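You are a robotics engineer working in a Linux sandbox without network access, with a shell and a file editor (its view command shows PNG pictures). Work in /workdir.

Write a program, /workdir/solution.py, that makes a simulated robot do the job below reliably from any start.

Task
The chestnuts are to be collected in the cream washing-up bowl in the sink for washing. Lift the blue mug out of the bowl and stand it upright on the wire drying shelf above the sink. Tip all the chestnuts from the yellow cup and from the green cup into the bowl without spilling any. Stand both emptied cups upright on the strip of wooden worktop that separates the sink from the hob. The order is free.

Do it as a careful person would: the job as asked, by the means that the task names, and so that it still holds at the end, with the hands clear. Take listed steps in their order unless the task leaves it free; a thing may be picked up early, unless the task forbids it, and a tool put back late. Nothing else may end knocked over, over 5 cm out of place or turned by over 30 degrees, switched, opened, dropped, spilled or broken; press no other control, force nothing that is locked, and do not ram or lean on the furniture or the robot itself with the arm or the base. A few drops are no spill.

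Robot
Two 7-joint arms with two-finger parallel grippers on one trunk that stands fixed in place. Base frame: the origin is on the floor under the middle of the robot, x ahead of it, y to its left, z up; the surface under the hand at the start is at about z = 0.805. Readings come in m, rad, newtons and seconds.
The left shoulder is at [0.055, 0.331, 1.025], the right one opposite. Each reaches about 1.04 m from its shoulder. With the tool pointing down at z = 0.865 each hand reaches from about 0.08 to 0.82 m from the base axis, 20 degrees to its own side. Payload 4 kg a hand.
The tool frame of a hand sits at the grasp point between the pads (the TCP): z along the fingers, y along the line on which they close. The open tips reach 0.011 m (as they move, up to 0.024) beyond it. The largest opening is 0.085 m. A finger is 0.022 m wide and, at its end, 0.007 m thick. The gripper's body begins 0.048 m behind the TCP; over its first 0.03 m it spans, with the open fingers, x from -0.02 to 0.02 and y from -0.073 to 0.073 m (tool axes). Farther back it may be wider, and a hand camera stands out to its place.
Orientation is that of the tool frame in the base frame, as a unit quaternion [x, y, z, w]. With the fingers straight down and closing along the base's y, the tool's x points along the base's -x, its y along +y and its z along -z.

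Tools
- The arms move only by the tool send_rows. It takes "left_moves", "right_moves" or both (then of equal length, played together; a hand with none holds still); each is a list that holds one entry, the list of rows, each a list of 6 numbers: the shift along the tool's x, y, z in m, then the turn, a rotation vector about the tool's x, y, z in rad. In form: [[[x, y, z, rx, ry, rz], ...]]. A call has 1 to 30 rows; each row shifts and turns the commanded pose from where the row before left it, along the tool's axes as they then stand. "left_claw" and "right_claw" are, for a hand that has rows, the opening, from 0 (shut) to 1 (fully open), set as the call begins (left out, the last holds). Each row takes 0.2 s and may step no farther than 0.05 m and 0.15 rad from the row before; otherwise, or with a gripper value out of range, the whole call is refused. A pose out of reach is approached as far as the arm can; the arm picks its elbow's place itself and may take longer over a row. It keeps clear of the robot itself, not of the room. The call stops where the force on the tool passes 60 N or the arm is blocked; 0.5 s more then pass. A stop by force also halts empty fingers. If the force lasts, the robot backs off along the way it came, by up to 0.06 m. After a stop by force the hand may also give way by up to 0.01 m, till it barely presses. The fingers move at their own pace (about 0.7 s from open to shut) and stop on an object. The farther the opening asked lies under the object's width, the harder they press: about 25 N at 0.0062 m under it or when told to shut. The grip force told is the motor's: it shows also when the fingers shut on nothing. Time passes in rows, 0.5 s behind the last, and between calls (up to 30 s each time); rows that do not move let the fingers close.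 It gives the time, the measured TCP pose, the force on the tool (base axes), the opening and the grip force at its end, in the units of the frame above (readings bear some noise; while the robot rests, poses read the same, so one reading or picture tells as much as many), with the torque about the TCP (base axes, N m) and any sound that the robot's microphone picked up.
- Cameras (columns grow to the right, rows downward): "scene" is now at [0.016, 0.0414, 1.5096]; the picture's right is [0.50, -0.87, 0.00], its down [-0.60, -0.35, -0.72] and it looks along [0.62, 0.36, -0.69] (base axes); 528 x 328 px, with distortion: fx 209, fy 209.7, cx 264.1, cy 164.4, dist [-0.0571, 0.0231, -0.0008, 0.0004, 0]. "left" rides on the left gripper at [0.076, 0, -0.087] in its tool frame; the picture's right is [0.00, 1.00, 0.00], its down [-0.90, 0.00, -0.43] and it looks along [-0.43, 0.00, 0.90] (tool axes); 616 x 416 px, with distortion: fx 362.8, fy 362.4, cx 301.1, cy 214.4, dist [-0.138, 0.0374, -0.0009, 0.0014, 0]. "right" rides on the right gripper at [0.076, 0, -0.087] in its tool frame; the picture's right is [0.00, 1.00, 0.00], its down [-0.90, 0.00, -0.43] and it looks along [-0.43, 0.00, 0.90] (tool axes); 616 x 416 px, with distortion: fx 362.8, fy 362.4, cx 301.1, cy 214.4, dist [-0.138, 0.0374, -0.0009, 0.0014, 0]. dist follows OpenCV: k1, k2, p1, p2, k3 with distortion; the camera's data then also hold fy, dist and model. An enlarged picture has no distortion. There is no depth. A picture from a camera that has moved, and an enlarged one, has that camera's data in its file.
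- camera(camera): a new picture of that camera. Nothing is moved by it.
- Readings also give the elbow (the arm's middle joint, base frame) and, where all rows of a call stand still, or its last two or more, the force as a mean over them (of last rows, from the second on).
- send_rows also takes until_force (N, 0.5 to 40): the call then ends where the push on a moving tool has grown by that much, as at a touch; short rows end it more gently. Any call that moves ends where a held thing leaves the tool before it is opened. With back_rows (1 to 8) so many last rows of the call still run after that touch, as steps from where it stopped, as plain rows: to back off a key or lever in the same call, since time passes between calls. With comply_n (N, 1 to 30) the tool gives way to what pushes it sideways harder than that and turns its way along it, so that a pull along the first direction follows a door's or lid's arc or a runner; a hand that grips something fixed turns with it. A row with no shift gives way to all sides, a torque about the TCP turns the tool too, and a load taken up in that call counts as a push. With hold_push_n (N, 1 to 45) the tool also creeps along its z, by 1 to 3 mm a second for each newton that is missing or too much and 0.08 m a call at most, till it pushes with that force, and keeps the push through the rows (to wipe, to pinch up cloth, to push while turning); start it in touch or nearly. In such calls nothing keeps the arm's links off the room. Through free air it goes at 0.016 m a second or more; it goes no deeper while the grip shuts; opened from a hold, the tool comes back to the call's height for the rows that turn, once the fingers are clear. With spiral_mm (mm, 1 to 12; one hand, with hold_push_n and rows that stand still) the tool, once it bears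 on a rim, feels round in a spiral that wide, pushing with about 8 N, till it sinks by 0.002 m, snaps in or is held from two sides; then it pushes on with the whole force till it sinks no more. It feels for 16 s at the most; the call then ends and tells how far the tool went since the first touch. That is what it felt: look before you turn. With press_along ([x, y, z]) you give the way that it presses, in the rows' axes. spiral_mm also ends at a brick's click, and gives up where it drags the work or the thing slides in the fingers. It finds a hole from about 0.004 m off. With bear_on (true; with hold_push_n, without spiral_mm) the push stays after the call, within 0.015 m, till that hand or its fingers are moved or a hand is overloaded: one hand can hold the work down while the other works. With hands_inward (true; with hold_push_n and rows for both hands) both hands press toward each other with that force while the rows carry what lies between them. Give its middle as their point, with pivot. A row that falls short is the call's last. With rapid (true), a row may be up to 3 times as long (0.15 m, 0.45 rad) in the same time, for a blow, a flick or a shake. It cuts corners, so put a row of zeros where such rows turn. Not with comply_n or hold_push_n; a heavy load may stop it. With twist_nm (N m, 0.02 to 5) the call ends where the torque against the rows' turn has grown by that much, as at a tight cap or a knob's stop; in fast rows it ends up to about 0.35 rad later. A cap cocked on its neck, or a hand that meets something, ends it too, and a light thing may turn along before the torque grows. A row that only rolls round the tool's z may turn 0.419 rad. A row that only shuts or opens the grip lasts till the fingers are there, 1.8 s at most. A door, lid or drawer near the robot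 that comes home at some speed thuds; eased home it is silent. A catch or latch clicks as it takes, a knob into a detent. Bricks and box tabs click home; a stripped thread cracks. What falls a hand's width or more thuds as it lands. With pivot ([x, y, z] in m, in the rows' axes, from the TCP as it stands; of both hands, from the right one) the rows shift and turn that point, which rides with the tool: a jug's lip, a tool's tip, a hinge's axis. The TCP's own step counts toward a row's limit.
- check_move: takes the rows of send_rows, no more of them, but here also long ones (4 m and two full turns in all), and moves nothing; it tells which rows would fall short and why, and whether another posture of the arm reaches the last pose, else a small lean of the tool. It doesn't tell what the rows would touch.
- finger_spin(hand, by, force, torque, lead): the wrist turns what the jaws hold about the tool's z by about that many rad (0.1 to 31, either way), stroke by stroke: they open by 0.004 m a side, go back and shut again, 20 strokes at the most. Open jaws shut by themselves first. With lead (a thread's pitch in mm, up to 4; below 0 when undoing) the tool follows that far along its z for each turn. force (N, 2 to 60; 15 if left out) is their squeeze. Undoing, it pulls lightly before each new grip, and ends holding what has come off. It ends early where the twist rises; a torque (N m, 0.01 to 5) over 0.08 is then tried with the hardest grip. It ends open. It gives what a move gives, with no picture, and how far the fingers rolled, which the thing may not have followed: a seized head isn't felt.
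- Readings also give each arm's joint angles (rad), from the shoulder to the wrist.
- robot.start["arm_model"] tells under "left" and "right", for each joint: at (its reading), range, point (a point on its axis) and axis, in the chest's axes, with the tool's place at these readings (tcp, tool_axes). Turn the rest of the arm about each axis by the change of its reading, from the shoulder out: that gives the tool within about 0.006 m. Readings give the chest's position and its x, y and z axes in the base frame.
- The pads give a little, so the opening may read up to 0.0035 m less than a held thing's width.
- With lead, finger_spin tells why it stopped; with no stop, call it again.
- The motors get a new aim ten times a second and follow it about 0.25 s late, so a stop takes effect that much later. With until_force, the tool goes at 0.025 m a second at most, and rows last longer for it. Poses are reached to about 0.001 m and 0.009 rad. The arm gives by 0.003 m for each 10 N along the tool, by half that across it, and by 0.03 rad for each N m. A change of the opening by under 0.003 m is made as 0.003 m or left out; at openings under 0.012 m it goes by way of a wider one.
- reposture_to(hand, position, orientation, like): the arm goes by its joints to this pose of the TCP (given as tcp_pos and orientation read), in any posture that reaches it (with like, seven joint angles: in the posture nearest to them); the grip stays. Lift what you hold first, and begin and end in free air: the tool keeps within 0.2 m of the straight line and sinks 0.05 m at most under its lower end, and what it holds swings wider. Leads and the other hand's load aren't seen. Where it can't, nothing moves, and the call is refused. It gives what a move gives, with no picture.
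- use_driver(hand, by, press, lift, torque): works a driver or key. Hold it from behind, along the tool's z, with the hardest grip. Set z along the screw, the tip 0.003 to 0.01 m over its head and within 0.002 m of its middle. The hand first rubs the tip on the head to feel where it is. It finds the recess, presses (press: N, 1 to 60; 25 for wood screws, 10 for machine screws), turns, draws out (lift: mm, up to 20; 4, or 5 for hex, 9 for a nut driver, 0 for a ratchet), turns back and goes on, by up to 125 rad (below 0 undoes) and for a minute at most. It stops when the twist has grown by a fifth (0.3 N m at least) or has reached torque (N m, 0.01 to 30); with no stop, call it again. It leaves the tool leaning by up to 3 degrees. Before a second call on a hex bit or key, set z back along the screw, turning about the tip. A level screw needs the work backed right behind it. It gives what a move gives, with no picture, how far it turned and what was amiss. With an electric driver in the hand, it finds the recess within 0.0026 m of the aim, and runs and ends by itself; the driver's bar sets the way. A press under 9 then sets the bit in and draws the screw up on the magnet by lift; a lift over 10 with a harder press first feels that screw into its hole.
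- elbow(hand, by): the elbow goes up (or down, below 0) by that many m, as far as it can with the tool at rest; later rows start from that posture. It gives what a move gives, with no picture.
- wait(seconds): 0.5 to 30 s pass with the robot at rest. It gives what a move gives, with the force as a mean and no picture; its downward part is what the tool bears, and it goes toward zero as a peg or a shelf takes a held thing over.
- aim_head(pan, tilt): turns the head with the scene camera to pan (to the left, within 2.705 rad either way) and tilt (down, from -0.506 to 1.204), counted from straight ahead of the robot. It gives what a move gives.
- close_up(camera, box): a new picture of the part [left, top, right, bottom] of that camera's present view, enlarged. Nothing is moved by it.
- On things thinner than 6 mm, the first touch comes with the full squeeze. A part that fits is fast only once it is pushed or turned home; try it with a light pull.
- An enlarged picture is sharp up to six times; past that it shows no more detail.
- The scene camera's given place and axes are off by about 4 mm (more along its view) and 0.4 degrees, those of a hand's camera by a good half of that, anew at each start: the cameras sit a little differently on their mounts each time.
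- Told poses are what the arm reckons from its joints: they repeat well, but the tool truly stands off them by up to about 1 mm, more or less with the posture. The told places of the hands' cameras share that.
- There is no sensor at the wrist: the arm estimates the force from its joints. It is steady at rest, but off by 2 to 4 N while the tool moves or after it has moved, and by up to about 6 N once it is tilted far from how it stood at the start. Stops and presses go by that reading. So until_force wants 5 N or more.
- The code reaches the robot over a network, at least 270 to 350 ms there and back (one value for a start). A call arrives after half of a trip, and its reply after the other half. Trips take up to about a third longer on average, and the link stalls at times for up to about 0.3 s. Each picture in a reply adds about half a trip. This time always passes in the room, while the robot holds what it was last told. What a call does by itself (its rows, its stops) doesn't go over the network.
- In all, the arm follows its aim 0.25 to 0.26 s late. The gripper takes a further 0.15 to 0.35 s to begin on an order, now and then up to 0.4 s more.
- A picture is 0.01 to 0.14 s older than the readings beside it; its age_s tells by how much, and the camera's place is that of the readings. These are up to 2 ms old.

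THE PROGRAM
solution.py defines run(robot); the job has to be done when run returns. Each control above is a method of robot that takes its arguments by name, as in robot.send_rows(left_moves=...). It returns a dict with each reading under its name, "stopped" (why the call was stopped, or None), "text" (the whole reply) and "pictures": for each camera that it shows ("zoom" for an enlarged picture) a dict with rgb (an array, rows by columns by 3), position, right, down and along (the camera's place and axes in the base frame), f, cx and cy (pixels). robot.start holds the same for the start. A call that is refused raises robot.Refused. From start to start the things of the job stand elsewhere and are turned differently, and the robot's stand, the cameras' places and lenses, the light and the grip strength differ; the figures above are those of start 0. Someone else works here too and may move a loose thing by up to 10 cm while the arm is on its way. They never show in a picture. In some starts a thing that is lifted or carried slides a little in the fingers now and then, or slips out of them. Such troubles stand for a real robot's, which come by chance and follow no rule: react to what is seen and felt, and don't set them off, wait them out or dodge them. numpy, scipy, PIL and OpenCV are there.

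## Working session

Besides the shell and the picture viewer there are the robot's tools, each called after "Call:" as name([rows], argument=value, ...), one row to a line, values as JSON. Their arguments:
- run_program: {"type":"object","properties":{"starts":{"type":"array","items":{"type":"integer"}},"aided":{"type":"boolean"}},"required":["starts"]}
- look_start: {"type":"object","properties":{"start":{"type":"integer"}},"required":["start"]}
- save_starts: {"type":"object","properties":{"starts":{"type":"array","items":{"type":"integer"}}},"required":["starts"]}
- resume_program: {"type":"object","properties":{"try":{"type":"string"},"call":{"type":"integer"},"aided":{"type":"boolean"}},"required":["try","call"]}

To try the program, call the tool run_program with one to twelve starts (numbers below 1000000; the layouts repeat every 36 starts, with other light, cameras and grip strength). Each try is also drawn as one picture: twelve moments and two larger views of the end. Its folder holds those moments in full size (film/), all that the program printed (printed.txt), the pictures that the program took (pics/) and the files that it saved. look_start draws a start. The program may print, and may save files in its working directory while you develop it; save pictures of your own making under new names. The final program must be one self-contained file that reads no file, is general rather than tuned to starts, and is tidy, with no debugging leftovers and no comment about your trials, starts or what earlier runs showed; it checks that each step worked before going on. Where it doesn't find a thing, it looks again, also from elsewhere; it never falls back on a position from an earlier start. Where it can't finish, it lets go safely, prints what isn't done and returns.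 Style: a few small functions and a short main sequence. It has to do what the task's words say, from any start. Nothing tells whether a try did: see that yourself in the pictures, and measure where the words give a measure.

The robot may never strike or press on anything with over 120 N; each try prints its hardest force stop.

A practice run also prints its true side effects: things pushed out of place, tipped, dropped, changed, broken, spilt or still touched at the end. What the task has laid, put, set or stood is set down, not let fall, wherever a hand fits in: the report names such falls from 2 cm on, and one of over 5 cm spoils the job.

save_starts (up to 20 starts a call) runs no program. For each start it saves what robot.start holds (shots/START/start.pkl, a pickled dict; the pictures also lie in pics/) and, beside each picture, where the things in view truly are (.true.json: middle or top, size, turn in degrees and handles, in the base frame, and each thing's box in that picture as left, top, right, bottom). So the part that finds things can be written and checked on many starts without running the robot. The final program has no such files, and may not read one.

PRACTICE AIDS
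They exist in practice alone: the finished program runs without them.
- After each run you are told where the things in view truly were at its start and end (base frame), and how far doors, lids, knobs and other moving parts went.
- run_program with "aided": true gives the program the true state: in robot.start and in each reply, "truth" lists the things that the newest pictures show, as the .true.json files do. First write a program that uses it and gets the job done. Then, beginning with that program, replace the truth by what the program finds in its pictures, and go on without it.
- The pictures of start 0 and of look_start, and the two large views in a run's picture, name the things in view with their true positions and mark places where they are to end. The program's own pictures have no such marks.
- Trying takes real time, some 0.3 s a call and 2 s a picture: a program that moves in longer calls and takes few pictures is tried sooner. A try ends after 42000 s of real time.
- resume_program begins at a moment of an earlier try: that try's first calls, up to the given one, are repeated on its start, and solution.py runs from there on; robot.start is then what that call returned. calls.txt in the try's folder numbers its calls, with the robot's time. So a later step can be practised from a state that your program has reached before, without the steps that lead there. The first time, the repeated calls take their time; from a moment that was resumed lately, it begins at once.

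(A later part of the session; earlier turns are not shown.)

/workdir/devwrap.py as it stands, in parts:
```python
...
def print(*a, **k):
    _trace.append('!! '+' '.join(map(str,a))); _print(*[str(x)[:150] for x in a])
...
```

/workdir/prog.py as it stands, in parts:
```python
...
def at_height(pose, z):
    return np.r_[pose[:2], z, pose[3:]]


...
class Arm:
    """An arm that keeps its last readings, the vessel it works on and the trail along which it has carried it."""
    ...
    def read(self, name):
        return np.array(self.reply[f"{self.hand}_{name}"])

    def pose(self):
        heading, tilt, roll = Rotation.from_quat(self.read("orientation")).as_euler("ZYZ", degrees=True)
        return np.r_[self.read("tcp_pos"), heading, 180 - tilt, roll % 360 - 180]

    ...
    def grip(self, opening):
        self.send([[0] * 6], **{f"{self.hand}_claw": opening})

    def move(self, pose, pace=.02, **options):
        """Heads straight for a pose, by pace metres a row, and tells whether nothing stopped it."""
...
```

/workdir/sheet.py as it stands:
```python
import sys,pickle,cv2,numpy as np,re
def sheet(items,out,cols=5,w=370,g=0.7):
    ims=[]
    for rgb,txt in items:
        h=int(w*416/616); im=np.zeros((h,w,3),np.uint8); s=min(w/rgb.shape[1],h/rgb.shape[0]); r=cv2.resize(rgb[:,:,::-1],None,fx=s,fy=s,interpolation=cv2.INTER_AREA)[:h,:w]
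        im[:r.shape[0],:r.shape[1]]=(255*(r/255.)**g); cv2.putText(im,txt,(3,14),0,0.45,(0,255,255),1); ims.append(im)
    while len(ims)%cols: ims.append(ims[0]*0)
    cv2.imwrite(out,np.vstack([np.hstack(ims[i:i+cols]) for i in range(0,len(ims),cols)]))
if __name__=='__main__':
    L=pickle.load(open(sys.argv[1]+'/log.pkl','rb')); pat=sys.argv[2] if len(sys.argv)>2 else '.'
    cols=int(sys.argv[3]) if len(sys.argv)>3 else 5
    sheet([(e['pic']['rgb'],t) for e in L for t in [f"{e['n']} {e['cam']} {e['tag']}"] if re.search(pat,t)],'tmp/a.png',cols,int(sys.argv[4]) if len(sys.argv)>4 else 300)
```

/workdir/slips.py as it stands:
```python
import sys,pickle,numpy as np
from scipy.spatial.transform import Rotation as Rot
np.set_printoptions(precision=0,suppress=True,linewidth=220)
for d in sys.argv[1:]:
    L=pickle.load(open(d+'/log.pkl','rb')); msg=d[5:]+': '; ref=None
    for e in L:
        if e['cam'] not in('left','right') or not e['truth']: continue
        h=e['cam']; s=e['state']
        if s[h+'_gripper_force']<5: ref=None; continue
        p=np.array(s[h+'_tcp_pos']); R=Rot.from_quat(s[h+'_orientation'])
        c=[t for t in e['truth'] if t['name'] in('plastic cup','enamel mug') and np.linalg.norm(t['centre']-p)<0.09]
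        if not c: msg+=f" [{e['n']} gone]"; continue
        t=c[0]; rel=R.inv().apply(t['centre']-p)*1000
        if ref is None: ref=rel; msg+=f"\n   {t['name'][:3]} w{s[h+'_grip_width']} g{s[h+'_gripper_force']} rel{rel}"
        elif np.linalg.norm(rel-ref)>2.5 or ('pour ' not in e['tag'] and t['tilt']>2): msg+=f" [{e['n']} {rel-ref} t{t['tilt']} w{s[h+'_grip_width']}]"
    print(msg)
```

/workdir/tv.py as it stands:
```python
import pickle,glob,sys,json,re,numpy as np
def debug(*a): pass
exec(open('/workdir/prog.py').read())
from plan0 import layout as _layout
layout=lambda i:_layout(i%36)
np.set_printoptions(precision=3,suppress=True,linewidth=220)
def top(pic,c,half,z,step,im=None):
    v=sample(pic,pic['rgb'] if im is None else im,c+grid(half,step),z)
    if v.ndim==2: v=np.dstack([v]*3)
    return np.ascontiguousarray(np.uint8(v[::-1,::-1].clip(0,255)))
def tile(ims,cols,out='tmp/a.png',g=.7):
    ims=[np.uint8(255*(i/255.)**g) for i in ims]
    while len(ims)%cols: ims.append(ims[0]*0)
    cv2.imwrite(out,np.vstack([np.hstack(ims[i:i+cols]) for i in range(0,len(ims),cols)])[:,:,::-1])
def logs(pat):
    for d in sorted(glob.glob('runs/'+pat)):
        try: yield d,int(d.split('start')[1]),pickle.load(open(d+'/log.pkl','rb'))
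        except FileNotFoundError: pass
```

```bash
cd /workdir && python stats.py '010_*' | cut -c1-330
```

```text
100 shelf [-8.  4.] 0.32 strip [ 2. 55.] 0.76 bowl [0.67, 0.7, 0.67, 0.69, 0.49, 0.7, 0.7, 0.51] rim min -0.0 0.57 brown ['0.0', '0.0'] plan l3.1 l3.5 l1.1 r1.9 r1.9 r3.3 r2.1 r2.0 r2.6 ref 0 !! 0
101 shelf [-8. -2.] 0.34 strip [10. -1.] 0.76 bowl [0.63, 0.7, 0.7, 0.67, 0.44, 0.66, 0.69, 0.45] rim min 0.15 0.57 brown ['0.0', '0.0'] plan l3.2 l3.6 l1.6 r1.9 r1.9 r3.4 r1.9 r1.8 r3.3 ref 0 !! 0
72 shelf [-3.  0.] 0.34 strip [ 1. -1.] 0.95 bowl [0.69, 0.66, 0.67, 0.68, 0.41, 0.69, 0.69, 0.47] rim min 0.0 0.56 brown ['0.0', '0.0'] plan l3.4 l3.4 l2.3 r0.8 r1.4 r2.3 r1.7 r1.6 r2.9 ref 0 !! 0
73 shelf [-2.  2.] 0.35 strip [10.  5.] 0.8 bowl [0.68, 0.66, 0.67, 0.69, 0.51, 0.68, 0.67, 0.45, 0.68, 0.67, 0.66, 0.66, 0.68, 0.67, 0.69, 0.67, 0.67] rim min -0.0 0.56 brown ['0.0', '0.0'] plan l3.1 l3.7 l1.5 r1.9 r1.9 r1.5 r2.1 r2.1 r3.0 r3.9 r3.9 r3.2 r3.9 r3.9 r3.2 r3.9 r3.9 r3.2 r3.9 r3.9 r3.2 r3.9 r3.9 r3.2 r3.9 r3.9 r3.2
77 shelf [-5. -1.] 0.36 strip [17. -4.] 0.92 bowl [0.68, 0.68, 0.66, 0.66, 0.48, 0.65, 0.66, 0.44] rim min 0.48 0.56 brown ['0.0', '0.0'] plan l3.3 l3.9 l1.9 r1.9 r1.9 r3.0 r1.8 r1.9 r3.4 ref 0 !! 0
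78 shelf [1. 2.] 0.35 strip [ 3. -5.] 0.85 bowl [0.68, 0.63, 0.65, 0.66, 0.48, 0.66, 0.66, 0.48] rim min 0.28 0.55 brown ['0.0', '0.0'] plan l3.2 l3.6 l1.2 r1.7 r2.0 r2.0 r1.9 r1.9 r3.0 ref 0 !! 0
82 shelf [-3.  0.] 0.36 strip [13. -5.] 0.78 bowl [0.73, 0.73, 0.7, 0.72, 0.5, 0.68, 0.7, 0.53, 0.69, 0.7, 0.71, 0.7, 0.69, 0.71, 0.71, 0.7, 0.68] rim min -0.0 0.56 brown ['0.0', '0.0'] plan l3.2 l3.5 l1.4 r1.9 r1.9 r3.3 r2.1 r2.1 r2.8 r4.0 r3.9 r3.2 r4.0 r3.9 r3.2 r4.0 r3.9 r3.2 r4.0 r3.9 r3.2 r4.0 r3.9 r3.2 r4.0 r3.9 r3.2 r4.0
86 shelf [-3. -4.] 0.34 strip [1. 1.] 0.87 bowl [0.59, 0.62, 0.62, 0.61, 0.45, 0.61, 0.63, 0.45] rim min 0.33 0.55 brown ['0.0', '0.0'] plan l3.2 l3.5 l1.4 r1.9 r2.0 r2.9 r2.0 r1.9 r2.8 ref 0 !! 0
88 shelf [-5. -3.] 0.35 strip [ 7. -4.] 0.85 bowl [0.67, 0.7, 0.73, 0.69, 0.51, 0.71, 0.69, 0.51, 0.69, 0.66, 0.67, 0.67, 0.66, 0.68, 0.69, 0.67, 0.69] rim min 0.0 0.57 brown ['0.0', '0.0'] plan l2.9 l3.1 l0.8 r1.9 r1.9 r3.1 r2.0 r1.9 r3.1 r3.7 r3.9 r2.8 r3.7 r3.9 r2.8 r3.7 r3.9 r2.8 r3.7 r3.9 r2.8 r3.7 r3.9 r2.8 r3.7 r3.9 r2.8 
93 shelf [-6. -3.] 0.36 strip [-4. -6.] 0.95 bowl [0.62, 0.65, 0.66, 0.67, 0.52, 0.67, 0.69, 0.49] rim min 0.39 0.58 brown ['0.0', '0.0'] plan l3.2 l3.5 l1.2 r1.9 r1.9 r2.9 r0.6 r0.8 r2.9 ref 0 !! 0
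95 shelf [-1. -2.] 0.34 strip [-1.  7.] 0.96 bowl [0.56, 0.64, 0.65, 0.66, 0.46, 0.64, 0.65, 0.45] rim min 0.32 0.56 brown ['0.0', '0.0'] plan l3.2 l3.5 l1.5 r1.5 r1.9 r2.8 r2.1 r2.0 r3.0 ref 0 !! 0
98 shelf [-2. -2.] 0.35 strip [-0.  5.] 0.8 bowl [0.59, 0.64, 0.62, 0.67, 0.46, 0.61, 0.69, 0.45] rim min 0.35 0.54 brown ['0.0', '0.0'] plan l3.1 l3.3 l1.2 r1.9 r1.9 r2.9 r2.1 r1.9 r3.0 ref 0 !! 0
```

```bash
cd /workdir && n=$(grep -n '!!' runs/010_start73/trace.txt | head -1 | cut -d: -f1); grep -v ' pic ' runs/010_start73/trace.txt | awk '/#12[5-9]|#13[0-9]|#14[0-5]/' | cut -c1-280; python - <<'E'
import pickle,numpy as np
np.set_printoptions(precision=3,suppress=True)
for s,lo,hi in ((73,126,146),(88,126,140),(82,126,140)):
    L=pickle.load(open(f'runs/010_start{s}/log.pkl','rb'))
    print(s)
    for e in L:
        if lo<=e['n']<=hi: print(' ',e['n'],e['cam'],e['tag'][-30:],[(np.round(t['centre'],3).tolist(),t['tilt']) for t in e['truth'] or [] if t['name']=='plastic cup'])
E
python sheet.py runs/010_start73 '^1(2[6-9]|3[0-9]|4[0-5]) ' 4 380
```

```text
  #125 264.9 carry r [0.614 0.164 1.08 ] w0.0684 g22.8 F[1.5, -0.6, -1.8] q[ 0.82  0.64  0.57  1.39 -1.47  0.92  1.6 ]  
  #130 272.1 carry r [ 0.594 -0.165  1.08 ] w0.0684 g22.3 F[2.2, -1.1, -2.7] q[ 0.38  0.4   0.73  1.82 -1.4   1.24  2.01]  
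  #132 274.8 carry r [ 0.595 -0.164  0.975] w0.0684 g23.0 F[2.4, -0.9, -0.7] q[ 0.32  0.6   0.66  1.96 -1.6   1.25  2.33]  
  #134 276.9 set_down r [ 0.595 -0.165  0.907] w0.0684 g22.1 F[0.9, -2.4, -1.6] q[ 0.27  0.75  0.62  2.   -1.73  1.29  2.52]  
  #135 280.3 set_down r [ 0.596 -0.165  0.878] w0.0531 g26.0 F[0.6, -2.5, 0.3] q[ 0.25  0.82  0.59  2.   -1.77  1.3   2.59] stopped in row 14 (right hand): the held thing left the tool; the commanded pose is now the measured one 
  #136 281.9 set_down r [ 0.596 -0.165  0.878] w0.0531 g26.5 F[0.4, -1.3, 0.4] q[ 0.25  0.82  0.59  2.   -1.77  1.3   2.6 ] stopped in row 3 (right hand): the force on the tool changed by as much as was asked; the commanded pose now lies on the row's line, as far along as the too
  #137 283.5 grip r [ 0.596 -0.165  0.878] w0.0853 g0.0 F[0.4, -0.8, -0.8] q[ 0.25  0.82  0.59  2.   -1.77  1.3   2.6 ]  
  #138 285.6 set_down r [ 0.559 -0.231  0.927] w0.0853 g0.0 F[0.4, -1.4, -2.7] q[ 0.13  0.69  0.66  2.06 -1.57  1.38  2.58]  
  #139 286.6 grip r [ 0.559 -0.231  0.926] w0.0853 g0.1 F[0.5, -1.1, -2.8] q[ 0.13  0.69  0.66  2.06 -1.57  1.38  2.58]  
  #140 287.7 withdraw r [ 0.559 -0.231  0.926] w0.0853 g0.1 F[0.4, -1.3, -2.8] q[ 0.13  0.69  0.66  2.06 -1.57  1.38  2.58]  
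  #141 290.7 withdraw r [ 0.559 -0.231  1.131] w0.0853 g0.1 F[2.5, -0.4, -2.2] q[ 0.27  0.3   0.79  1.78 -1.25  1.4   1.96]  
  #142 297.4 posture r [ 0.449 -0.594  1.339] w0.0853 g0.0 F[1.4, -0.1, -0.1] q[-0.58 -0.2   0.01  1.5   0.01  0.9  -0.  ]  
73
  126 right attempt/empty_cup/pour/carry [([0.747, -0.165, 0.85], 0), ([0.614, 0.166, 1.065], 3)]
  127 right attempt/empty_cup/pour [([0.747, -0.165, 0.85], 0), ([0.615, 0.166, 1.065], 3)]
  129 scene mpt/empty_cup/glance/from_head [([0.747, -0.165, 0.85], 0), ([0.615, 0.166, 1.065], 3)]
  131 right attempt/empty_cup/carry [([0.747, -0.165, 0.85], 0), ([0.595, -0.163, 1.065], 3)]
  133 right attempt/empty_cup/carry [([0.747, -0.165, 0.85], 0), ([0.596, -0.163, 0.96], 3)]
  144 scene in_place/find_vessel/from_head [([0.748, -0.166, 0.85], 0), ([0.663, -0.153, 0.833], 86)]
  145 zoom in_place/find_vessel/from_head [([0.748, -0.166, 0.85], 0), ([0.663, -0.153, 0.833], 86)]
88
  126 right attempt/empty_cup/pour/carry [([0.523, -0.223, 0.85], 0), ([0.659, 0.11, 1.061], 0)]
  127 right attempt/empty_cup/pour [([0.523, -0.223, 0.85], 0), ([0.659, 0.11, 1.061], 0)]
  129 scene mpt/empty_cup/glance/from_head [([0.523, -0.223, 0.85], 0), ([0.659, 0.11, 1.061], 0)]
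  131 right attempt/empty_cup/carry [([0.523, -0.223, 0.85], 0), ([0.786, -0.264, 0.845], 98)]
  137 scene attempt/glance/from_head [([0.523, -0.223, 0.85], 0), ([0.999, -0.273, 0.835], 89)]
  139 scene mpty_cup/find_vessel/from_head [([0.523, -0.223, 0.85], 0), ([0.999, -0.273, 0.835], 89)]
  140 zoom mpty_cup/find_vessel/from_head [([0.523, -0.223, 0.85], 0), ([0.999, -0.273, 0.835], 89)]
82
  126 right attempt/empty_cup/pour/carry [([0.478, -0.222, 0.85], 0), ([0.619, 0.119, 1.058], 1)]
  127 right attempt/empty_cup/pour [([0.478, -0.222, 0.85], 0), ([0.619, 0.119, 1.058], 1)]
  129 scene mpt/empty_cup/glance/from_head [([0.478, -0.222, 0.85], 0), ([0.619, 0.119, 1.058], 1)]
  131 right attempt/empty_cup/carry [([0.478, -0.222, 0.85], 0), ([0.603, -0.223, 1.059], 1)]
  138 scene attempt/glance/from_head [([0.478, -0.222, 0.85], 0), ([0.957, -0.209, 0.832], 86)]
  140 scene mpty_cup/find_vessel/from_head [([0.478, -0.222, 0.85], 0), ([0.957, -0.209, 0.832], 86)]
```

View /workdir/tmp/a.png

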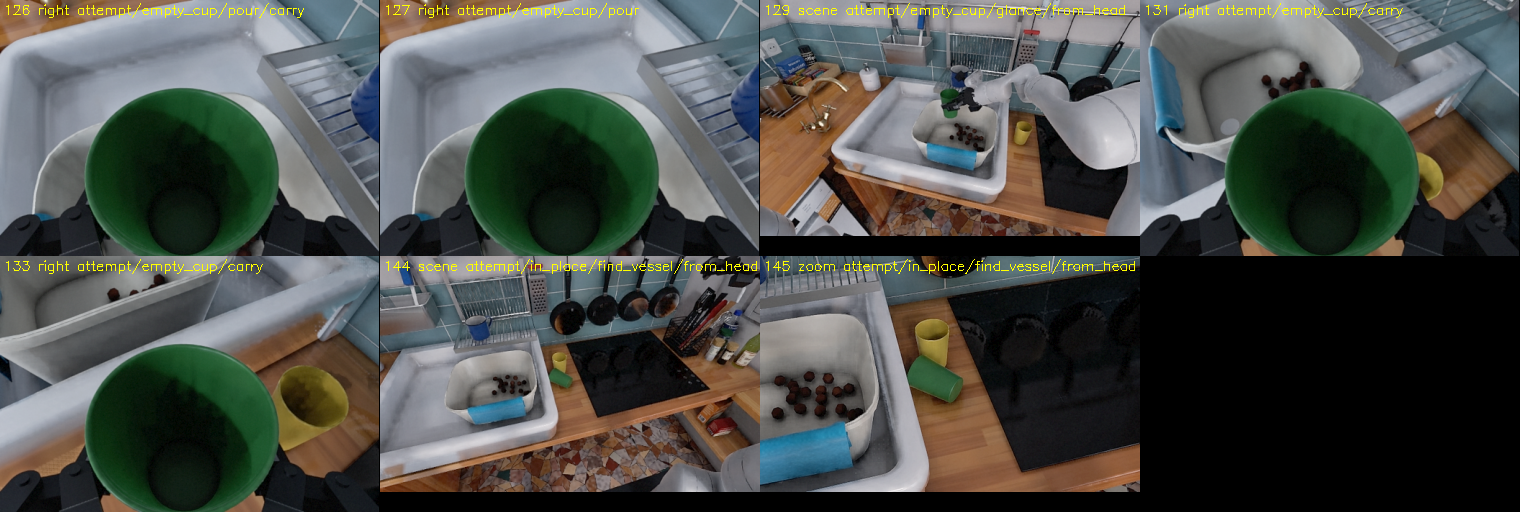

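```bash
cd /workdir && sed -n '133,138p' runs/010_start73/calls.txt | cut -c1-200; python slips.py runs/010_start{86,93,95,98,78,100,101,77,72} | cut -c1-170; cp solution.py tmp/sol_010.py; cat > solution.py <<'E'
import numpy as np
def run(robot):
    for cam in ('right','scene'):
        r=robot.camera(camera=cam)
        print(cam,[(np.round(t['centre'],3).tolist(),t['tilt']) for t in r['truth'] if t['name']=='plastic cup'])
    r=robot.wait(seconds=1); print(r['right_tcp_pos'],r['right_grip_width'],r['right_gripper_force'])
    print([t for t in robot.camera(camera='right')['truth'] if t['name']=='plastic cup'])
E
```

```text
133 275.1 s camera
134 276.9 s send_rows
135 280.3 s send_rows
136 281.9 s send_rows
137 283.5 s send_rows
138 285.6 s send_rows
010_start86: 
   ena w0.0133 g43.8 rel[-11.  45.  22.] [31 [ 5. -0. 19.] t14 w0.0084] [33 [ 7.  1. 19.] t16 w0.008]
   pla w0.0707 g43.0 rel[-20.  -1.  12.] [72 [ 0. -0. -0.] t129 w0.0707] [81 [3. 1. 1.] t0 w0.0699] [83 [3. 1. 1.] t1 w0.0699]
   pla w0.0711 g44.0 rel[-19.  -0.  14.] [119 [ 3. -0. -0.] t1 w0.0703] [122 [ 4. -0.  1.] t132 w0.0695] [126 [ 5. -0.  1.] t3 w0.0695] [127 [ 5. -0.  1.] t3 w0.0695] [13
010_start93: 
   ena w0.012 g22.7 rel[-13.  46.  26.] [31 [ 1. -0. -0.] t5 w0.012] [33 [ 1. -1. -2.] t5 w0.012]
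   pla w0.0701 g23.0 rel[-18.   1.  13.] [72 [-1. -1.  0.] t129 w0.0701]
   pla w0.0712 g23.1 rel[-16.   1.  16.] [122 [-1. -2.  0.] t130 w0.0712]
010_start95: 
   ena w0.0139 g21.7 rel[-12.  45.  23.] [31 [ 0. -0. -0.] t4 w0.0139] [33 [ 0. -1. -1.] t4 w0.0139]
   pla w0.0708 g21.1 rel[-18.   0.  11.] [72 [-0. -0.  2.] t131 w0.0699] [81 [0. 0. 3.] t2 w0.0699]
   pla w0.0699 g21.7 rel[-19.  -0.  10.] [122 [7. 0. 1.] t126 w0.0687] [126 [7. 1. 0.] t3 w0.0687] [127 [7. 1. 0.] t3 w0.0687] [131 [12.  1.  2.] t7 w0.0679] [133 [12.  0
010_start98: 
   ena w0.0144 g36.6 rel[-10.  45.  23.] [31 [ 0. -0. -1.] t3 w0.014] [33 [ 1. -1. -1.] t3 w0.014]
   pla w0.0704 g37.0 rel[-17.  -0.  13.] [72 [-0.  1. -0.] t129 w0.0704]
   pla w0.07 g36.5 rel[-19.  -1.  11.] [122 [1. 1. 1.] t129 w0.07]
010_start78: 
   ena w0.0112 g36.4 rel[-4. 44. 26.] [31 [ 0. -0.  1.] t3 w0.0115] [33 [ 0. -0. -0.] t3 w0.0115]
   pla w0.0712 g36.4 rel[-19.  -0.  15.] [72 [ 2.  1. -0.] t129 w0.0705] [76 [2. 2. 1.] t1 w0.0705] [77 [ 3.  2. -0.] t1 w0.0705] [81 [ 3.  2. -0.] t1 w0.0705] [83 [ 3.  
   pla w0.0707 g36.6 rel[-17.  -0.  14.] [122 [0. 1. 1.] t129 w0.0707] [133 [ 4. -0. -0.] t2 w0.07]
010_start100: 
   ena w0.0112 g34.5 rel[-4. 44. 28.] [31 [-0.  0. -1.] t4 w0.0112] [33 [-0. -0. -1.] t3 w0.0112]
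   pla w0.0695 g34.0 rel[-18.  -0.  11.] [72 [ 3.  0. -2.] t129 w0.0692] [76 [ 3.  1. -2.] t1 w0.0692] [77 [ 3.  1. -2.] t1 w0.0692] [81 [ 8.  1. -1.] t2 w0.0684] [83 [ 8
   pla w0.0712 g33.9 rel[-20.   0.  10.] [123 [-0. -0. -0.] t129 w0.0712] [127 [ 2. -1.  0.] t1 w0.0705]
010_start101: 
   ena w0.0144 g26.3 rel[-8. 45. 22.] [31 [-0. -0. -0.] t4 w0.0139] [33 [ 0. -0. -0.] t4 w0.0139]
   pla w0.0696 g26.0 rel[-19.  -1.  12.] [72 [ 0.  2. -0.] t130 w0.0696]
   pla w0.0708 g25.8 rel[-18.  -1.  12.] [122 [-0.  3.  0.] t129 w0.0708]
010_start77: 
   ena w0.0116 g45.2 rel[-5. 44. 25.] [31 [ 5. -1.  7.] t9 w0.0084] [33 [ 6. -2.  6.] t9 w0.0084]
   pla w0.0712 g45.3 rel[-20.  -0.  12.] [72 [ 2.  1. -1.] t130 w0.0709]
   pla w0.0709 g44.4 rel[-19.  -0.  12.] [122 [ 0.  0. -0.] t129 w0.0709]
010_start72: 
   ena w0.0084 g20.7 rel[ 1. 47. 26.]
   pla w0.0712 g20.5 rel[-20.   0.  10.] [72 [-1.  0.  0.] t129 w0.0712]
   pla w0.0703 g20.8 rel[-20.  -0.  11.] [122 [-1.  0.  0.] t129 w0.0703]
```

Call:
resume_program(try="010_start73", call=135, aided=true)

```text
start 73: the program ran to its end; ended at 285 s after 4 calls; force stops 0; side effects: plastic beaker tipped; picture: runs/011_start73/film.png
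truly, at the start (base frame, m): enamel mug middle [0.62, 0.125, 0.879], turned -90.0 degrees; plastic cup middle [0.441, -0.166, 0.85], turned -117.0 degrees; washing up bowl middle [0.62, 0.14, 0.903], turned -90.0 degrees; worktop next to the sink top [0.6, -0.17, 0.8], turned -90.0 degrees; plastic cup middle [0.591, -0.21, 0.85], turned 88.0 degrees; dish cloth middle [0.473, 0.126, 0.931], its own corners [[0.468, 0.224, 0.883], [0.465, 0.035, 0.874], [0.482, 0.029, 0.909], [0.477, 0.215, 0.9]], 15% lying open
truly, at the end (base frame, m): enamel mug middle [0.832, 0.161, 1.078], turned -51.0 degrees; drying shelf top [0.85, 0.105, 1.038], turned -90.0 degrees; plastic cup middle [0.748, -0.164, 0.85], turned -131.0 degrees; washing up bowl middle [0.62, 0.14, 0.903], turned -90.0 degrees; worktop next to the sink top [0.6, -0.17, 0.8], turned -90.0 degrees; plastic cup middle [0.665, -0.124, 0.832], turned 75.0 degrees; brass tap spout middle [0.484, 0.63, 1.133], turned to 3.0 degrees (shut -15.0, open 45.0); dish cloth middle [0.473, 0.126, 0.931], its own corners [[0.468, 0.224, 0.883], [0.465, 0.035, 0.874], [0.482, 0.029, 0.909], [0.477, 0.215, 0.9]], 15% lying open; brass tap hot handle middle [0.41, 0.724, 0.997], turned to 0.0 degrees (shut 0.0, open 120.0); frying pan middle [0.948, -0.268, 1.063], turned 180.0 degrees; sink rail drying shelf middle [0.835, 0.105, 1.036], turned to -0.0 degrees (shut 0.0, open 88.0); brass tap cold handle middle [0.548, 0.724, 0.997], turned to 0.0 degrees (shut 0.0, open 120.0)
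truly, parts that move: sink rail drying shelf turns from 0 (shut) to 88 (open) degrees: -0 at the start, -0 to -0 on the way, -0 at the end; sink rail drying rack slides from -30 (shut) to 0 (open) mm: 0 at the start, 0 to 0 on the way, -0 at the end; sink rail caddy slides from -90 (shut) to 40 (open) mm: -0 at the start, -0 to -0 on the way, -0 at the end; brass tap spout turns from -15 (shut) to 45 (open) degrees: 3 at the start, 3 to 3 on the way, 3 at the end; brass tap hot handle turns from 0 (shut) to 120 (open) degrees: 0 at the start, 0 to 0 on the way, 0 at the end; brass tap cold handle turns from 0 (shut) to 120 (open) degrees: 0 at the start, 0 to 0 on the way, 0 at the end
right [([0.748, -0.163, 0.85], 0), ([0.665, -0.121, 0.832], 85)]
scene [([0.748, -0.164, 0.85], 0), ([0.665, -0.124, 0.832], 86)]
[0.5958, -0.1639, 0.8717] 0.0 16.6
[{'name': 'plastic cup', 'centre': [0.748, -0.164, 0.85], 'size': [0.074, 0.072, 0.1], 'yaw': -131.0, 'tilt': 0, 'foot_top_z': [0.8, 0.9]}, {'name': 'plastic cup', 'centre': [0.665, -0.124, 0.832], 'size': [0.074, 0.072, 0.1], 'yaw': 75.0, 'tilt': 86, 'foot_top_z': [0.784, 0.88]}]
```

```bash
cd /workdir && cat > solution.py <<'E'
import numpy as np
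from scipy.spatial.transform import Rotation as Rot
def show(robot,r):
    c=robot.camera(camera='right')
    p=np.array(r['right_tcp_pos']); R=Rot.from_quat(r['right_orientation'])
    t=min((t for t in c['truth'] if t['name']=='plastic cup'),key=lambda t:np.linalg.norm(t['centre']-p))
    print(r['clock'],p[2],r['right_grip_width'],r['right_gripper_force'],(R.inv().apply(t['centre']-p)*1000).round(),t['tilt'],(r['stopped'] or '')[:60])
def run(robot):
    for i in range(6): show(robot,robot.wait(seconds=2))
    R=Rot.from_quat(robot.start['right_orientation'])
    for i in range(10):
        d=R.inv().apply([0,0,-.004 if i<8 else .004])
        show(robot,robot.send_rows(right_moves=[[[*d,0,0,0]]*3]))
E
```

```text
(no output)
```

Call:
resume_program(try="010_start73", call=133, aided=true)

```text
start 73: the program ran to its end; ended at 316 s after 32 calls; force stops 0; side effects: plastic beaker tipped; plastic beaker is still touched; picture: runs/012_start73/film.png
truly, at the start (base frame, m): enamel mug middle [0.62, 0.125, 0.879], turned -90.0 degrees; plastic cup middle [0.441, -0.166, 0.85], turned -117.0 degrees; washing up bowl middle [0.62, 0.14, 0.903], turned -90.0 degrees; worktop next to the sink top [0.6, -0.17, 0.8], turned -90.0 degrees; plastic cup middle [0.591, -0.21, 0.85], turned 88.0 degrees; dish cloth middle [0.473, 0.126, 0.931], its own corners [[0.468, 0.224, 0.883], [0.465, 0.035, 0.874], [0.482, 0.029, 0.909], [0.477, 0.215, 0.9]], 15% lying open
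truly, at the end (base frame, m): enamel mug middle [0.832, 0.161, 1.078], turned -51.0 degrees; drying shelf top [0.85, 0.105, 1.038], turned -90.0 degrees; plastic cup middle [0.748, -0.163, 0.85], turned -131.0 degrees; washing up bowl middle [0.62, 0.14, 0.903], turned -90.0 degrees; worktop next to the sink top [0.6, -0.17, 0.8], turned -90.0 degrees; plastic cup middle [0.614, -0.139, 0.877], turned 76.0 degrees; brass tap spout middle [0.484, 0.63, 1.133], turned to 3.0 degrees (shut -15.0, open 45.0); dish cloth middle [0.473, 0.126, 0.931], its own corners [[0.468, 0.224, 0.883], [0.465, 0.035, 0.874], [0.482, 0.029, 0.909], [0.477, 0.215, 0.9]], 15% lying open; brass tap hot handle middle [0.41, 0.724, 0.997], turned to 0.0 degrees (shut 0.0, open 120.0); frying pan middle [0.948, -0.268, 1.063], turned 180.0 degrees; sink rail drying shelf middle [0.835, 0.105, 1.036], turned to -0.0 degrees (shut 0.0, open 88.0); brass tap cold handle middle [0.548, 0.724, 0.997], turned to 0.0 degrees (shut 0.0, open 120.0); box grater middle [0.95, -0.117, 1.161], turned -90.0 degrees
truly, parts that move: sink rail drying shelf turns from 0 (shut) to 88 (open) degrees: -0 at the start, -0 to -0 on the way, -0 at the end; sink rail drying rack slides from -30 (shut) to 0 (open) mm: 0 at the start, 0 to 0 on the way, -0 at the end; sink rail caddy slides from -90 (shut) to 40 (open) mm: -0 at the start, -0 to -0 on the way, -0 at the end; brass tap spout turns from -15 (shut) to 45 (open) degrees: 3 at the start, 3 to 3 on the way, 3 at the end; brass tap hot handle turns from 0 (shut) to 120 (open) degrees: 0 at the start, 0 to 0 on the way, 0 at the end; brass tap cold handle turns from 0 (shut) to 120 (open) degrees: 0 at the start, 0 to 0 on the way, 0 at the end
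278.6 0.9752 0.0684 22.2 [-12.  -0.  10.] 3 
281.9 0.9752 0.0684 22.6 [-12.  -0.  10.] 3 
285.3 0.9752 0.0684 22.1 [-12.  -0.  10.] 3 
288.6 0.9752 0.0684 22.5 [-12.  -0.  10.] 3 
292.1 0.9752 0.0684 22.4 [-12.  -0.  10.] 3 
295.4 0.9752 0.0684 22.5 [-12.  -0.  10.] 3 
297.4 0.9637 0.0684 22.2 [-12.   0.  10.] 3 
299.3 0.9519 0.0684 22.0 [-12.  -0.  10.] 3 
301.2 0.9401 0.0684 22.7 [-12.   0.  11.] 3 
303.2 0.9279 0.0684 22.9 [-12.   0.  10.] 3 
305.2 0.9155 0.0684 22.6 [-12.   0.  10.] 3 
307.1 0.9035 0.0684 22.9 [-12.   0.  10.] 3 
309.1 0.892 0.0684 22.7 [-13.   0.  10.] 3 
311.6 0.8825 0.0432 16.4 [-3. -0. 44.] 40 stopped in row 3 (right hand): the held thing left the tool;
313.6 0.8927 0.0423 22.9 [-3.  0. 45.] 40 
315.5 0.9043 0.0423 22.7 [-3.  0. 45.] 40
```

```bash
cd /workdir && ls runs/012_start73/pics | grep png | tail -8; ls runs/012_start73/film; python - <<'E'
import cv2,glob,numpy as np
from sheet import sheet
f=sorted(glob.glob('runs/012_start73/pics/*.png'))[-6:]
g=sorted(glob.glob('runs/012_start73/film/*.png'))
sheet([(cv2.imread(x)[:,:,::-1],x[-16:]) for x in f+g[-6:]],'tmp/a.png',4,400)
E
```

```text
183_right.png
185_right.png
187_right.png
189_right.png
191_right.png
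193_right.png
196_right.png
198_right.png
00_0s.png
01_23s.png
02_41s.png
03_63s.png
04_83s.png
05_110s.png
06_135s.png
07_169s.png
08_201s.png
09_240s.png
10_282s.png
11_316s.png
```

View /workdir/tmp/a.png

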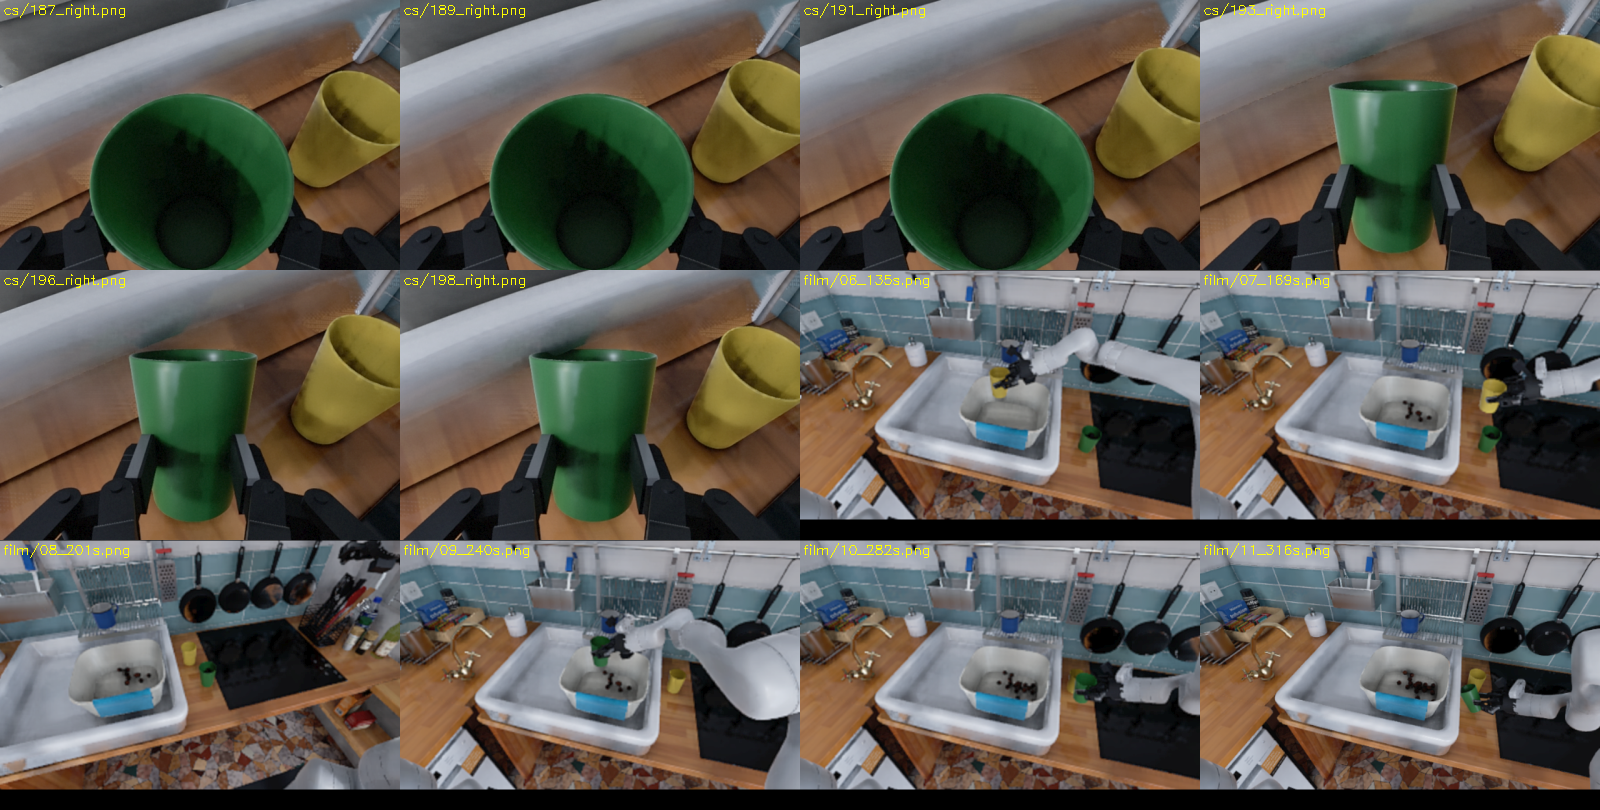

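```bash
cd /workdir && cat prog.py > solution.py && cat >> solution.py <<'E'

def debug(*a): pass
def show(arm):
    c=arm.robot.camera(camera='right'); r=arm.reply
    p=np.array(r['right_tcp_pos']); R=Rotation.from_quat(r['right_orientation'])
    t=min((t for t in c['truth'] if t['name']=='plastic cup'),key=lambda t:np.linalg.norm(t['centre']-p),default=None)
    print(r['clock'],p.round(3),r['right_grip_width'],r['right_gripper_force'],t and ((R.inv().apply(t['centre']-p)*1000).round(),t['centre'],t['tilt']),(r.get('stopped') or '')[:60])
def run(robot):
    arm=Arm(robot,'right'); arm.reply=robot.wait(seconds=.5); show(arm)
    arm.grip((arm.read('grip_width')-.002)/.085); show(arm)
    p=arm.pose()
    if p[2]<1: way=[at_height(p,z) for z in (.907,.885,.88)]
    elif p[1]<0: way=[np.r_[.688,-.225,.975,60,p[4],0],np.r_[.688,-.225,.907,60,p[4],0]]
    else: way=[np.r_[.651,-.225,1.08,60,p[4],0],np.r_[.732,-.225,.975,60,p[4],0],np.r_[.732,-.225,.907,60,p[4],0]]
    for q in way:
        arm.move(q); show(arm)
    arm.reply=robot.wait(seconds=2); show(arm)
E
```

```text
(no output)
```

Call:
resume_program(try="010_start73", call=133, aided=true)

```text
start 73: the program ran to its end; ended at 289 s after 12 calls; force stops 0; side effects: plastic beaker is still touched; picture: runs/013_start73/film.png
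truly, at the start (base frame, m): enamel mug middle [0.62, 0.125, 0.879], turned -90.0 degrees; plastic cup middle [0.441, -0.166, 0.85], turned -117.0 degrees; washing up bowl middle [0.62, 0.14, 0.903], turned -90.0 degrees; worktop next to the sink top [0.6, -0.17, 0.8], turned -90.0 degrees; plastic cup middle [0.591, -0.21, 0.85], turned 88.0 degrees; dish cloth middle [0.473, 0.126, 0.931], its own corners [[0.468, 0.224, 0.883], [0.465, 0.035, 0.874], [0.482, 0.029, 0.909], [0.477, 0.215, 0.9]], 15% lying open
truly, at the end (base frame, m): enamel mug middle [0.832, 0.161, 1.078], turned -51.0 degrees; drying shelf top [0.85, 0.105, 1.038], turned -90.0 degrees; plastic cup middle [0.748, -0.163, 0.85], turned -131.0 degrees; washing up bowl middle [0.62, 0.14, 0.903], turned -90.0 degrees; worktop next to the sink top [0.6, -0.17, 0.8], turned -90.0 degrees; plastic cup middle [0.596, -0.163, 0.864], turned 87.0 degrees; brass tap spout middle [0.484, 0.63, 1.133], turned to 3.0 degrees (shut -15.0, open 45.0); dish cloth middle [0.473, 0.126, 0.931], its own corners [[0.468, 0.224, 0.883], [0.465, 0.035, 0.874], [0.482, 0.029, 0.909], [0.477, 0.215, 0.9]], 15% lying open; brass tap hot handle middle [0.41, 0.724, 0.997], turned to 0.0 degrees (shut 0.0, open 120.0); frying pan middle [0.948, -0.268, 1.063], turned 180.0 degrees; sink rail drying shelf middle [0.835, 0.105, 1.036], turned to -0.0 degrees (shut 0.0, open 88.0); kettle lid middle [0.348, 1.098, 1.178], turned to -0.0 degrees (shut 0.0, open 82.0); brass tap cold handle middle [0.548, 0.724, 0.997], turned to 0.0 degrees (shut 0.0, open 120.0)
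truly, parts that move: brass tap spout turns from -15 (shut) to 45 (open) degrees: 3 at the start, 3 to 3 on the way, 3 at the end; brass tap hot handle turns from 0 (shut) to 120 (open) degrees: 0 at the start, 0 to 0 on the way, 0 at the end; sink rail drying shelf turns from 0 (shut) to 88 (open) degrees: -0 at the start, -0 to -0 on the way, -0 at the end; kettle lid turns from 0 (shut) to 82 (open) degrees: -0 at the start, -0 to -0 on the way, -0 at the end; brass tap cold handle turns from 0 (shut) to 120 (open) degrees: 0 at the start, 0 to 0 on the way, 0 at the end
277.0 [ 0.595 -0.165  0.975] 0.0684 22.3 (array([-12.,  -0.,  10.]), [0.596, -0.163, 0.96], 3) 
279.1 [ 0.596 -0.164  0.975] 0.0684 14.9 (array([-12.,  -0.,   9.]), [0.596, -0.163, 0.96], 3) 
281.2 [ 0.596 -0.165  0.906] 0.0684 15.0 (array([-12.,   0.,  10.]), [0.597, -0.163, 0.891], 3) 
283.0 [ 0.595 -0.164  0.886] 0.0684 14.9 (array([-13.,   0.,  10.]), [0.596, -0.163, 0.87], 3) 
284.5 [ 0.595 -0.165  0.879] 0.0684 15.2 (array([-12.,  -0.,  10.]), [0.596, -0.163, 0.864], 3) 
287.9 [ 0.595 -0.165  0.88 ] 0.0684 15.1 (array([-12.,  -0.,  10.]), [0.596, -0.163, 0.864], 3)
```

Call:
resume_program(try="010_start82", call=131, aided=true)

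```text
start 82: the program ran to its end; ended at 288 s after 10 calls; force stops 0; side effects: plastic beaker tipped; plastic beaker was dropped, not set down; picture: runs/014_start82/film.png
truly, at the start (base frame, m): enamel mug middle [0.62, 0.075, 0.879], turned -90.0 degrees; plastic cup middle [0.413, -0.26, 0.85], turned -60.0 degrees; washing up bowl middle [0.62, 0.09, 0.903], turned -90.0 degrees; worktop next to the sink top [0.6, -0.22, 0.8], turned -90.0 degrees; plastic cup middle [0.639, -0.221, 0.85], turned 136.0 degrees; dish cloth middle [0.473, 0.076, 0.931], its own corners [[0.468, 0.174, 0.883], [0.465, -0.015, 0.874], [0.482, -0.021, 0.909], [0.477, 0.165, 0.9]], 15% lying open
truly, at the end (base frame, m): enamel mug middle [0.835, 0.111, 1.078], turned -31.0 degrees; drying shelf top [0.85, 0.055, 1.038], turned -90.0 degrees; plastic cup middle [0.477, -0.221, 0.85], turned -66.0 degrees; washing up bowl middle [0.62, 0.09, 0.903], turned -90.0 degrees; worktop next to the sink top [0.6, -0.22, 0.8], turned -90.0 degrees; plastic cup middle [0.551, -0.241, 0.832], turned -69.0 degrees; frying pan middle [0.948, -0.318, 1.063], turned 180.0 degrees; brass tap spout middle [0.484, 0.58, 1.133], turned to 3.0 degrees (shut -15.0, open 45.0); sink rail drying shelf middle [0.835, 0.055, 1.036], turned to -0.0 degrees (shut 0.0, open 88.0); brass tap hot handle middle [0.41, 0.674, 0.997], turned to 0.0 degrees (shut 0.0, open 120.0); dish cloth middle [0.472, 0.076, 0.931], its own corners [[0.468, 0.174, 0.883], [0.465, -0.015, 0.874], [0.482, -0.021, 0.909], [0.477, 0.165, 0.9]], 16% lying open; box grater middle [0.95, -0.167, 1.161], turned -90.0 degrees; brass tap cold handle middle [0.548, 0.674, 0.997], turned to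 0.0 degrees (shut 0.0, open 120.0); small saute pan middle [0.947, -0.524, 1.084], turned 180.0 degrees
truly, parts that move: brass tap spout turns from -15 (shut) to 45 (open) degrees: 3 at the start, 3 to 3 on the way, 3 at the end; sink rail drying shelf turns from 0 (shut) to 88 (open) degrees: -0 at the start, -0 to -0 on the way, -0 at the end; sink rail drying rack slides from -30 (shut) to 0 (open) mm: 0 at the start, 0 to 0 on the way, -0 at the end; sink rail caddy slides from -90 (shut) to 40 (open) mm: -0 at the start, -0 to -0 on the way, -0 at the end; pan rail first hook slides from -40 (shut) to 40 (open) mm: 0 at the start, 0 to 0 on the way, 0 at the end; brass tap hot handle turns from 0 (shut) to 120 (open) degrees: 0 at the start, 0 to 0 on the way, 0 at the end; brass tap cold handle turns from 0 (shut) to 120 (open) degrees: 0 at the start, 0 to 0 on the way, 0 at the end
276.9 [ 0.602 -0.225  1.08 ] 0.0696 27.7 (array([-17.,   1.,  14.]), [0.604, -0.223, 1.058], 2) 
279.2 [ 0.602 -0.225  1.08 ] 0.0676 0.1 (array([-237.,   62.,   76.]), [0.624, -0.312, 0.84], 76) 
282.0 [ 0.689 -0.225  0.975] 0.0672 0.0 (array([-164., -112.,    8.]), [0.551, -0.241, 0.832], 85) 
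284.2 [ 0.687 -0.225  0.907] 0.0672 0.1 (array([-107., -110.,  -29.]), [0.551, -0.241, 0.832], 85) 
287.5 [ 0.687 -0.225  0.907] 0.0672 0.0 (array([-108., -110.,  -29.]), [0.551, -0.241, 0.832], 85)
```

Call:
resume_program(try="010_start88", call=129, aided=true)

```text
start 88: the program ran to its end; ended at 290 s after 12 calls; force stops 0; side effects: plastic beaker tipped; plastic beaker was dropped, not set down; picture: runs/015_start88/film.png
truly, at the start (base frame, m): enamel mug middle [0.67, 0.075, 0.879], turned -90.0 degrees; drying shelf top [0.9, 0.055, 1.038], turned -90.0 degrees; plastic cup middle [0.489, -0.241, 0.85], turned 150.0 degrees; washing up bowl middle [0.67, 0.09, 0.903], turned -90.0 degrees; worktop next to the sink top [0.65, -0.22, 0.8], turned -90.0 degrees; plastic cup middle [0.762, -0.219, 0.85], turned -71.0 degrees; dish cloth middle [0.523, 0.076, 0.931], its own corners [[0.518, 0.174, 0.883], [0.515, -0.015, 0.874], [0.532, -0.021, 0.909], [0.527, 0.165, 0.9]], 15% lying open
truly, at the end (base frame, m): enamel mug middle [0.882, 0.109, 1.078], turned -35.0 degrees; drying shelf top [0.9, 0.055, 1.038], turned -90.0 degrees; plastic cup middle [0.523, -0.225, 0.85], turned 128.0 degrees; washing up bowl middle [0.67, 0.09, 0.903], turned -90.0 degrees; worktop next to the sink top [0.65, -0.22, 0.8], turned -90.0 degrees; plastic cup middle [0.621, 0.125, 0.872], turned 170.0 degrees; frying pan middle [0.998, -0.318, 1.063], turned 180.0 degrees; brass tap spout middle [0.534, 0.58, 1.133], turned to 3.0 degrees (shut -15.0, open 45.0); sink rail drying shelf middle [0.885, 0.055, 1.036], turned to -0.0 degrees (shut 0.0, open 88.0); dish cloth middle [0.523, 0.076, 0.931], its own corners [[0.518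, 0.175, 0.883], [0.515, -0.015, 0.874], [0.532, -0.02, 0.909], [0.527, 0.166, 0.9]], 15% lying open; brass tap hot handle middle [0.46, 0.674, 0.997], turned to 0.0 degrees (shut 0.0, open 120.0); box grater middle [1.0, -0.167, 1.161], turned -90.0 degrees; small saute pan middle [0.997, -0.524, 1.084], turned 180.0 degrees; brass tap cold handle middle [0.598, 0.674, 0.997], turned to 0.0 degrees (shut 0.0, open 120.0)
truly, parts that move: brass tap spout turns from -15 (shut) to 45 (open) degrees: 3 at the start, 3 to 3 on the way, 3 at the end; brass tap hot handle turns from 0 (shut) to 120 (open) degrees: 0 at the start, 0 to 0 on the way, 0 at the end; brass tap cold handle turns from 0 (shut) to 120 (open) degrees: 0 at the start, 0 to 0 on the way, 0 at the end; sink rail drying shelf turns from 0 (shut) to 88 (open) degrees: -0 at the start, -0 to -0 on the way, -0 at the end; sink rail drying rack slides from -30 (shut) to 0 (open) mm: 0 at the start, 0 to 0 on the way, -0 at the end; sink rail grater hook slides from -10 (shut) to 10 (open) mm: 0 at the start, 0 to 0 on the way, 0 at the end; sink rail caddy slides from -90 (shut) to 40 (open) mm: -0 at the start, -0 to -0 on the way, -0 at the end; pan rail first hook slides from -40 (shut) to 40 (open) mm: 0 at the start, 0 to 0 on the way, 0 at the end
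273.9 [0.658 0.111 1.08 ] 0.0692 37.1 (array([-16.,   1.,   9.]), [0.659, 0.11, 1.061], 0) 
276.2 [0.658 0.111 1.08 ] 0.0672 0.0 (array([-167.,  -45.,  125.]), [0.613, 0.126, 0.872], 85) 
281.0 [ 0.651 -0.225  1.08 ] 0.0672 0.0 (array([-228., -112.,   70.]), [0.523, -0.225, 0.85], 0) 
283.8 [ 0.732 -0.226  0.974] 0.0672 0.1 (array([-161., -181.,  -21.]), [0.523, -0.225, 0.85], 0) 
285.9 [ 0.732 -0.226  0.908] 0.0672 0.1 (array([-106., -180.,  -56.]), [0.523, -0.225, 0.85], 0) 
289.3 [ 0.732 -0.226  0.908] 0.0672 0.1 (array([-106., -180.,  -56.]), [0.523, -0.225, 0.85], 0)
```

Call:
resume_program(try="010_start101", call=131, aided=true)

```text
start 101: the program ran to its end; ended at 295 s after 10 calls; force stops 0; side effects: plastic beaker tipped; plastic beaker was dropped, not set down; picture: runs/016_start101/film.png
truly, at the start (base frame, m): enamel mug middle [0.62, 0.075, 0.879], turned -90.0 degrees; drying shelf top [0.85, 0.055, 1.038], turned -90.0 degrees; plastic cup middle [0.542, -0.257, 0.85], turned -81.0 degrees; washing up bowl middle [0.62, 0.09, 0.903], turned -90.0 degrees; worktop next to the sink top [0.6, -0.22, 0.8], turned -90.0 degrees; plastic cup middle [0.738, -0.266, 0.85], turned 59.0 degrees; dish cloth middle [0.473, 0.076, 0.931], its own corners [[0.468, 0.174, 0.883], [0.465, -0.015, 0.874], [0.482, -0.021, 0.909], [0.477, 0.165, 0.9]], 15% lying open
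truly, at the end (base frame, m): enamel mug middle [0.83, 0.108, 1.078], turned -41.0 degrees; drying shelf top [0.85, 0.055, 1.038], turned -90.0 degrees; plastic cup middle [0.474, -0.221, 0.85], turned -67.0 degrees; washing up bowl middle [0.62, 0.09, 0.903], turned -90.0 degrees; worktop next to the sink top [0.6, -0.22, 0.8], turned -90.0 degrees; plastic cup middle [0.556, -0.365, 0.838], turned 135.0 degrees; frying pan middle [0.949, -0.318, 1.063], turned 180.0 degrees; brass tap spout middle [0.484, 0.58, 1.133], turned to 3.0 degrees (shut -15.0, open 45.0); sink rail drying shelf middle [0.835, 0.055, 1.036], turned to -0.0 degrees (shut 0.0, open 88.0); brass tap hot handle middle [0.41, 0.674, 0.997], turned to 0.0 degrees (shut 0.0, open 120.0); dish cloth middle [0.473, 0.076, 0.931], its own corners [[0.467, 0.174, 0.883], [0.465, -0.015, 0.874], [0.482, -0.021, 0.909], [0.477, 0.165, 0.9]], 15% lying open; box grater middle [0.95, -0.167, 1.161], turned -90.0 degrees; brass tap cold handle middle [0.548, 0.674, 0.997], turned to 0.0 degrees (shut 0.0, open 120.0); small saute pan middle [0.947, -0.524, 1.084], turned 180.0 degrees; electric kettle middle [0.369, 1.023, 1.058], turned -48.0 degrees
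truly, parts that move: brass tap spout turns from -15 (shut) to 45 (open) degrees: 3 at the start, 3 to 3 on the way, 3 at the end; brass tap hot handle turns from 0 (shut) to 120 (open) degrees: 0 at the start, 0 to 0 on the way, 0 at the end; brass tap cold handle turns from 0 (shut) to 120 (open) degrees: 0 at the start, 0 to 0 on the way, 0 at the end; sink rail drying shelf turns from 0 (shut) to 88 (open) degrees: -0 at the start, -0 to -0 on the way, -0 at the end; sink rail drying rack slides from -30 (shut) to 0 (open) mm: 0 at the start, 0 to 0 on the way, -0 at the end; sink rail caddy slides from -90 (shut) to 40 (open) mm: -0 at the start, -0 to -0 on the way, -0 at the end; sink rail grater hook slides from -10 (shut) to 10 (open) mm: 0 at the start, 0 to 0 on the way, 0 at the end; pan rail first hook slides from -40 (shut) to 40 (open) mm: 0 at the start, 0 to 0 on the way, 0 at the end
281.7 [ 0.596 -0.221  1.08 ] 0.0708 25.1 (array([-18.,  -1.,  12.]), [0.595, -0.22, 1.058], 0) 
284.2 [ 0.596 -0.221  1.08 ] 0.0684 0.0 (array([-226., -106.,   75.]), [0.474, -0.221, 0.85], 0) 
287.9 [ 0.688 -0.226  0.975] 0.0684 0.1 (array([-218.,  -45.,  -80.]), [0.556, -0.365, 0.838], 85) 
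290.6 [ 0.688 -0.225  0.907] 0.0684 0.0 (array([-161.,  -44., -118.]), [0.556, -0.365, 0.838], 85) 
294.0 [ 0.688 -0.225  0.907] 0.0684 0.0 (array([-161.,  -44., -118.]), [0.556, -0.365, 0.838], 85)
```

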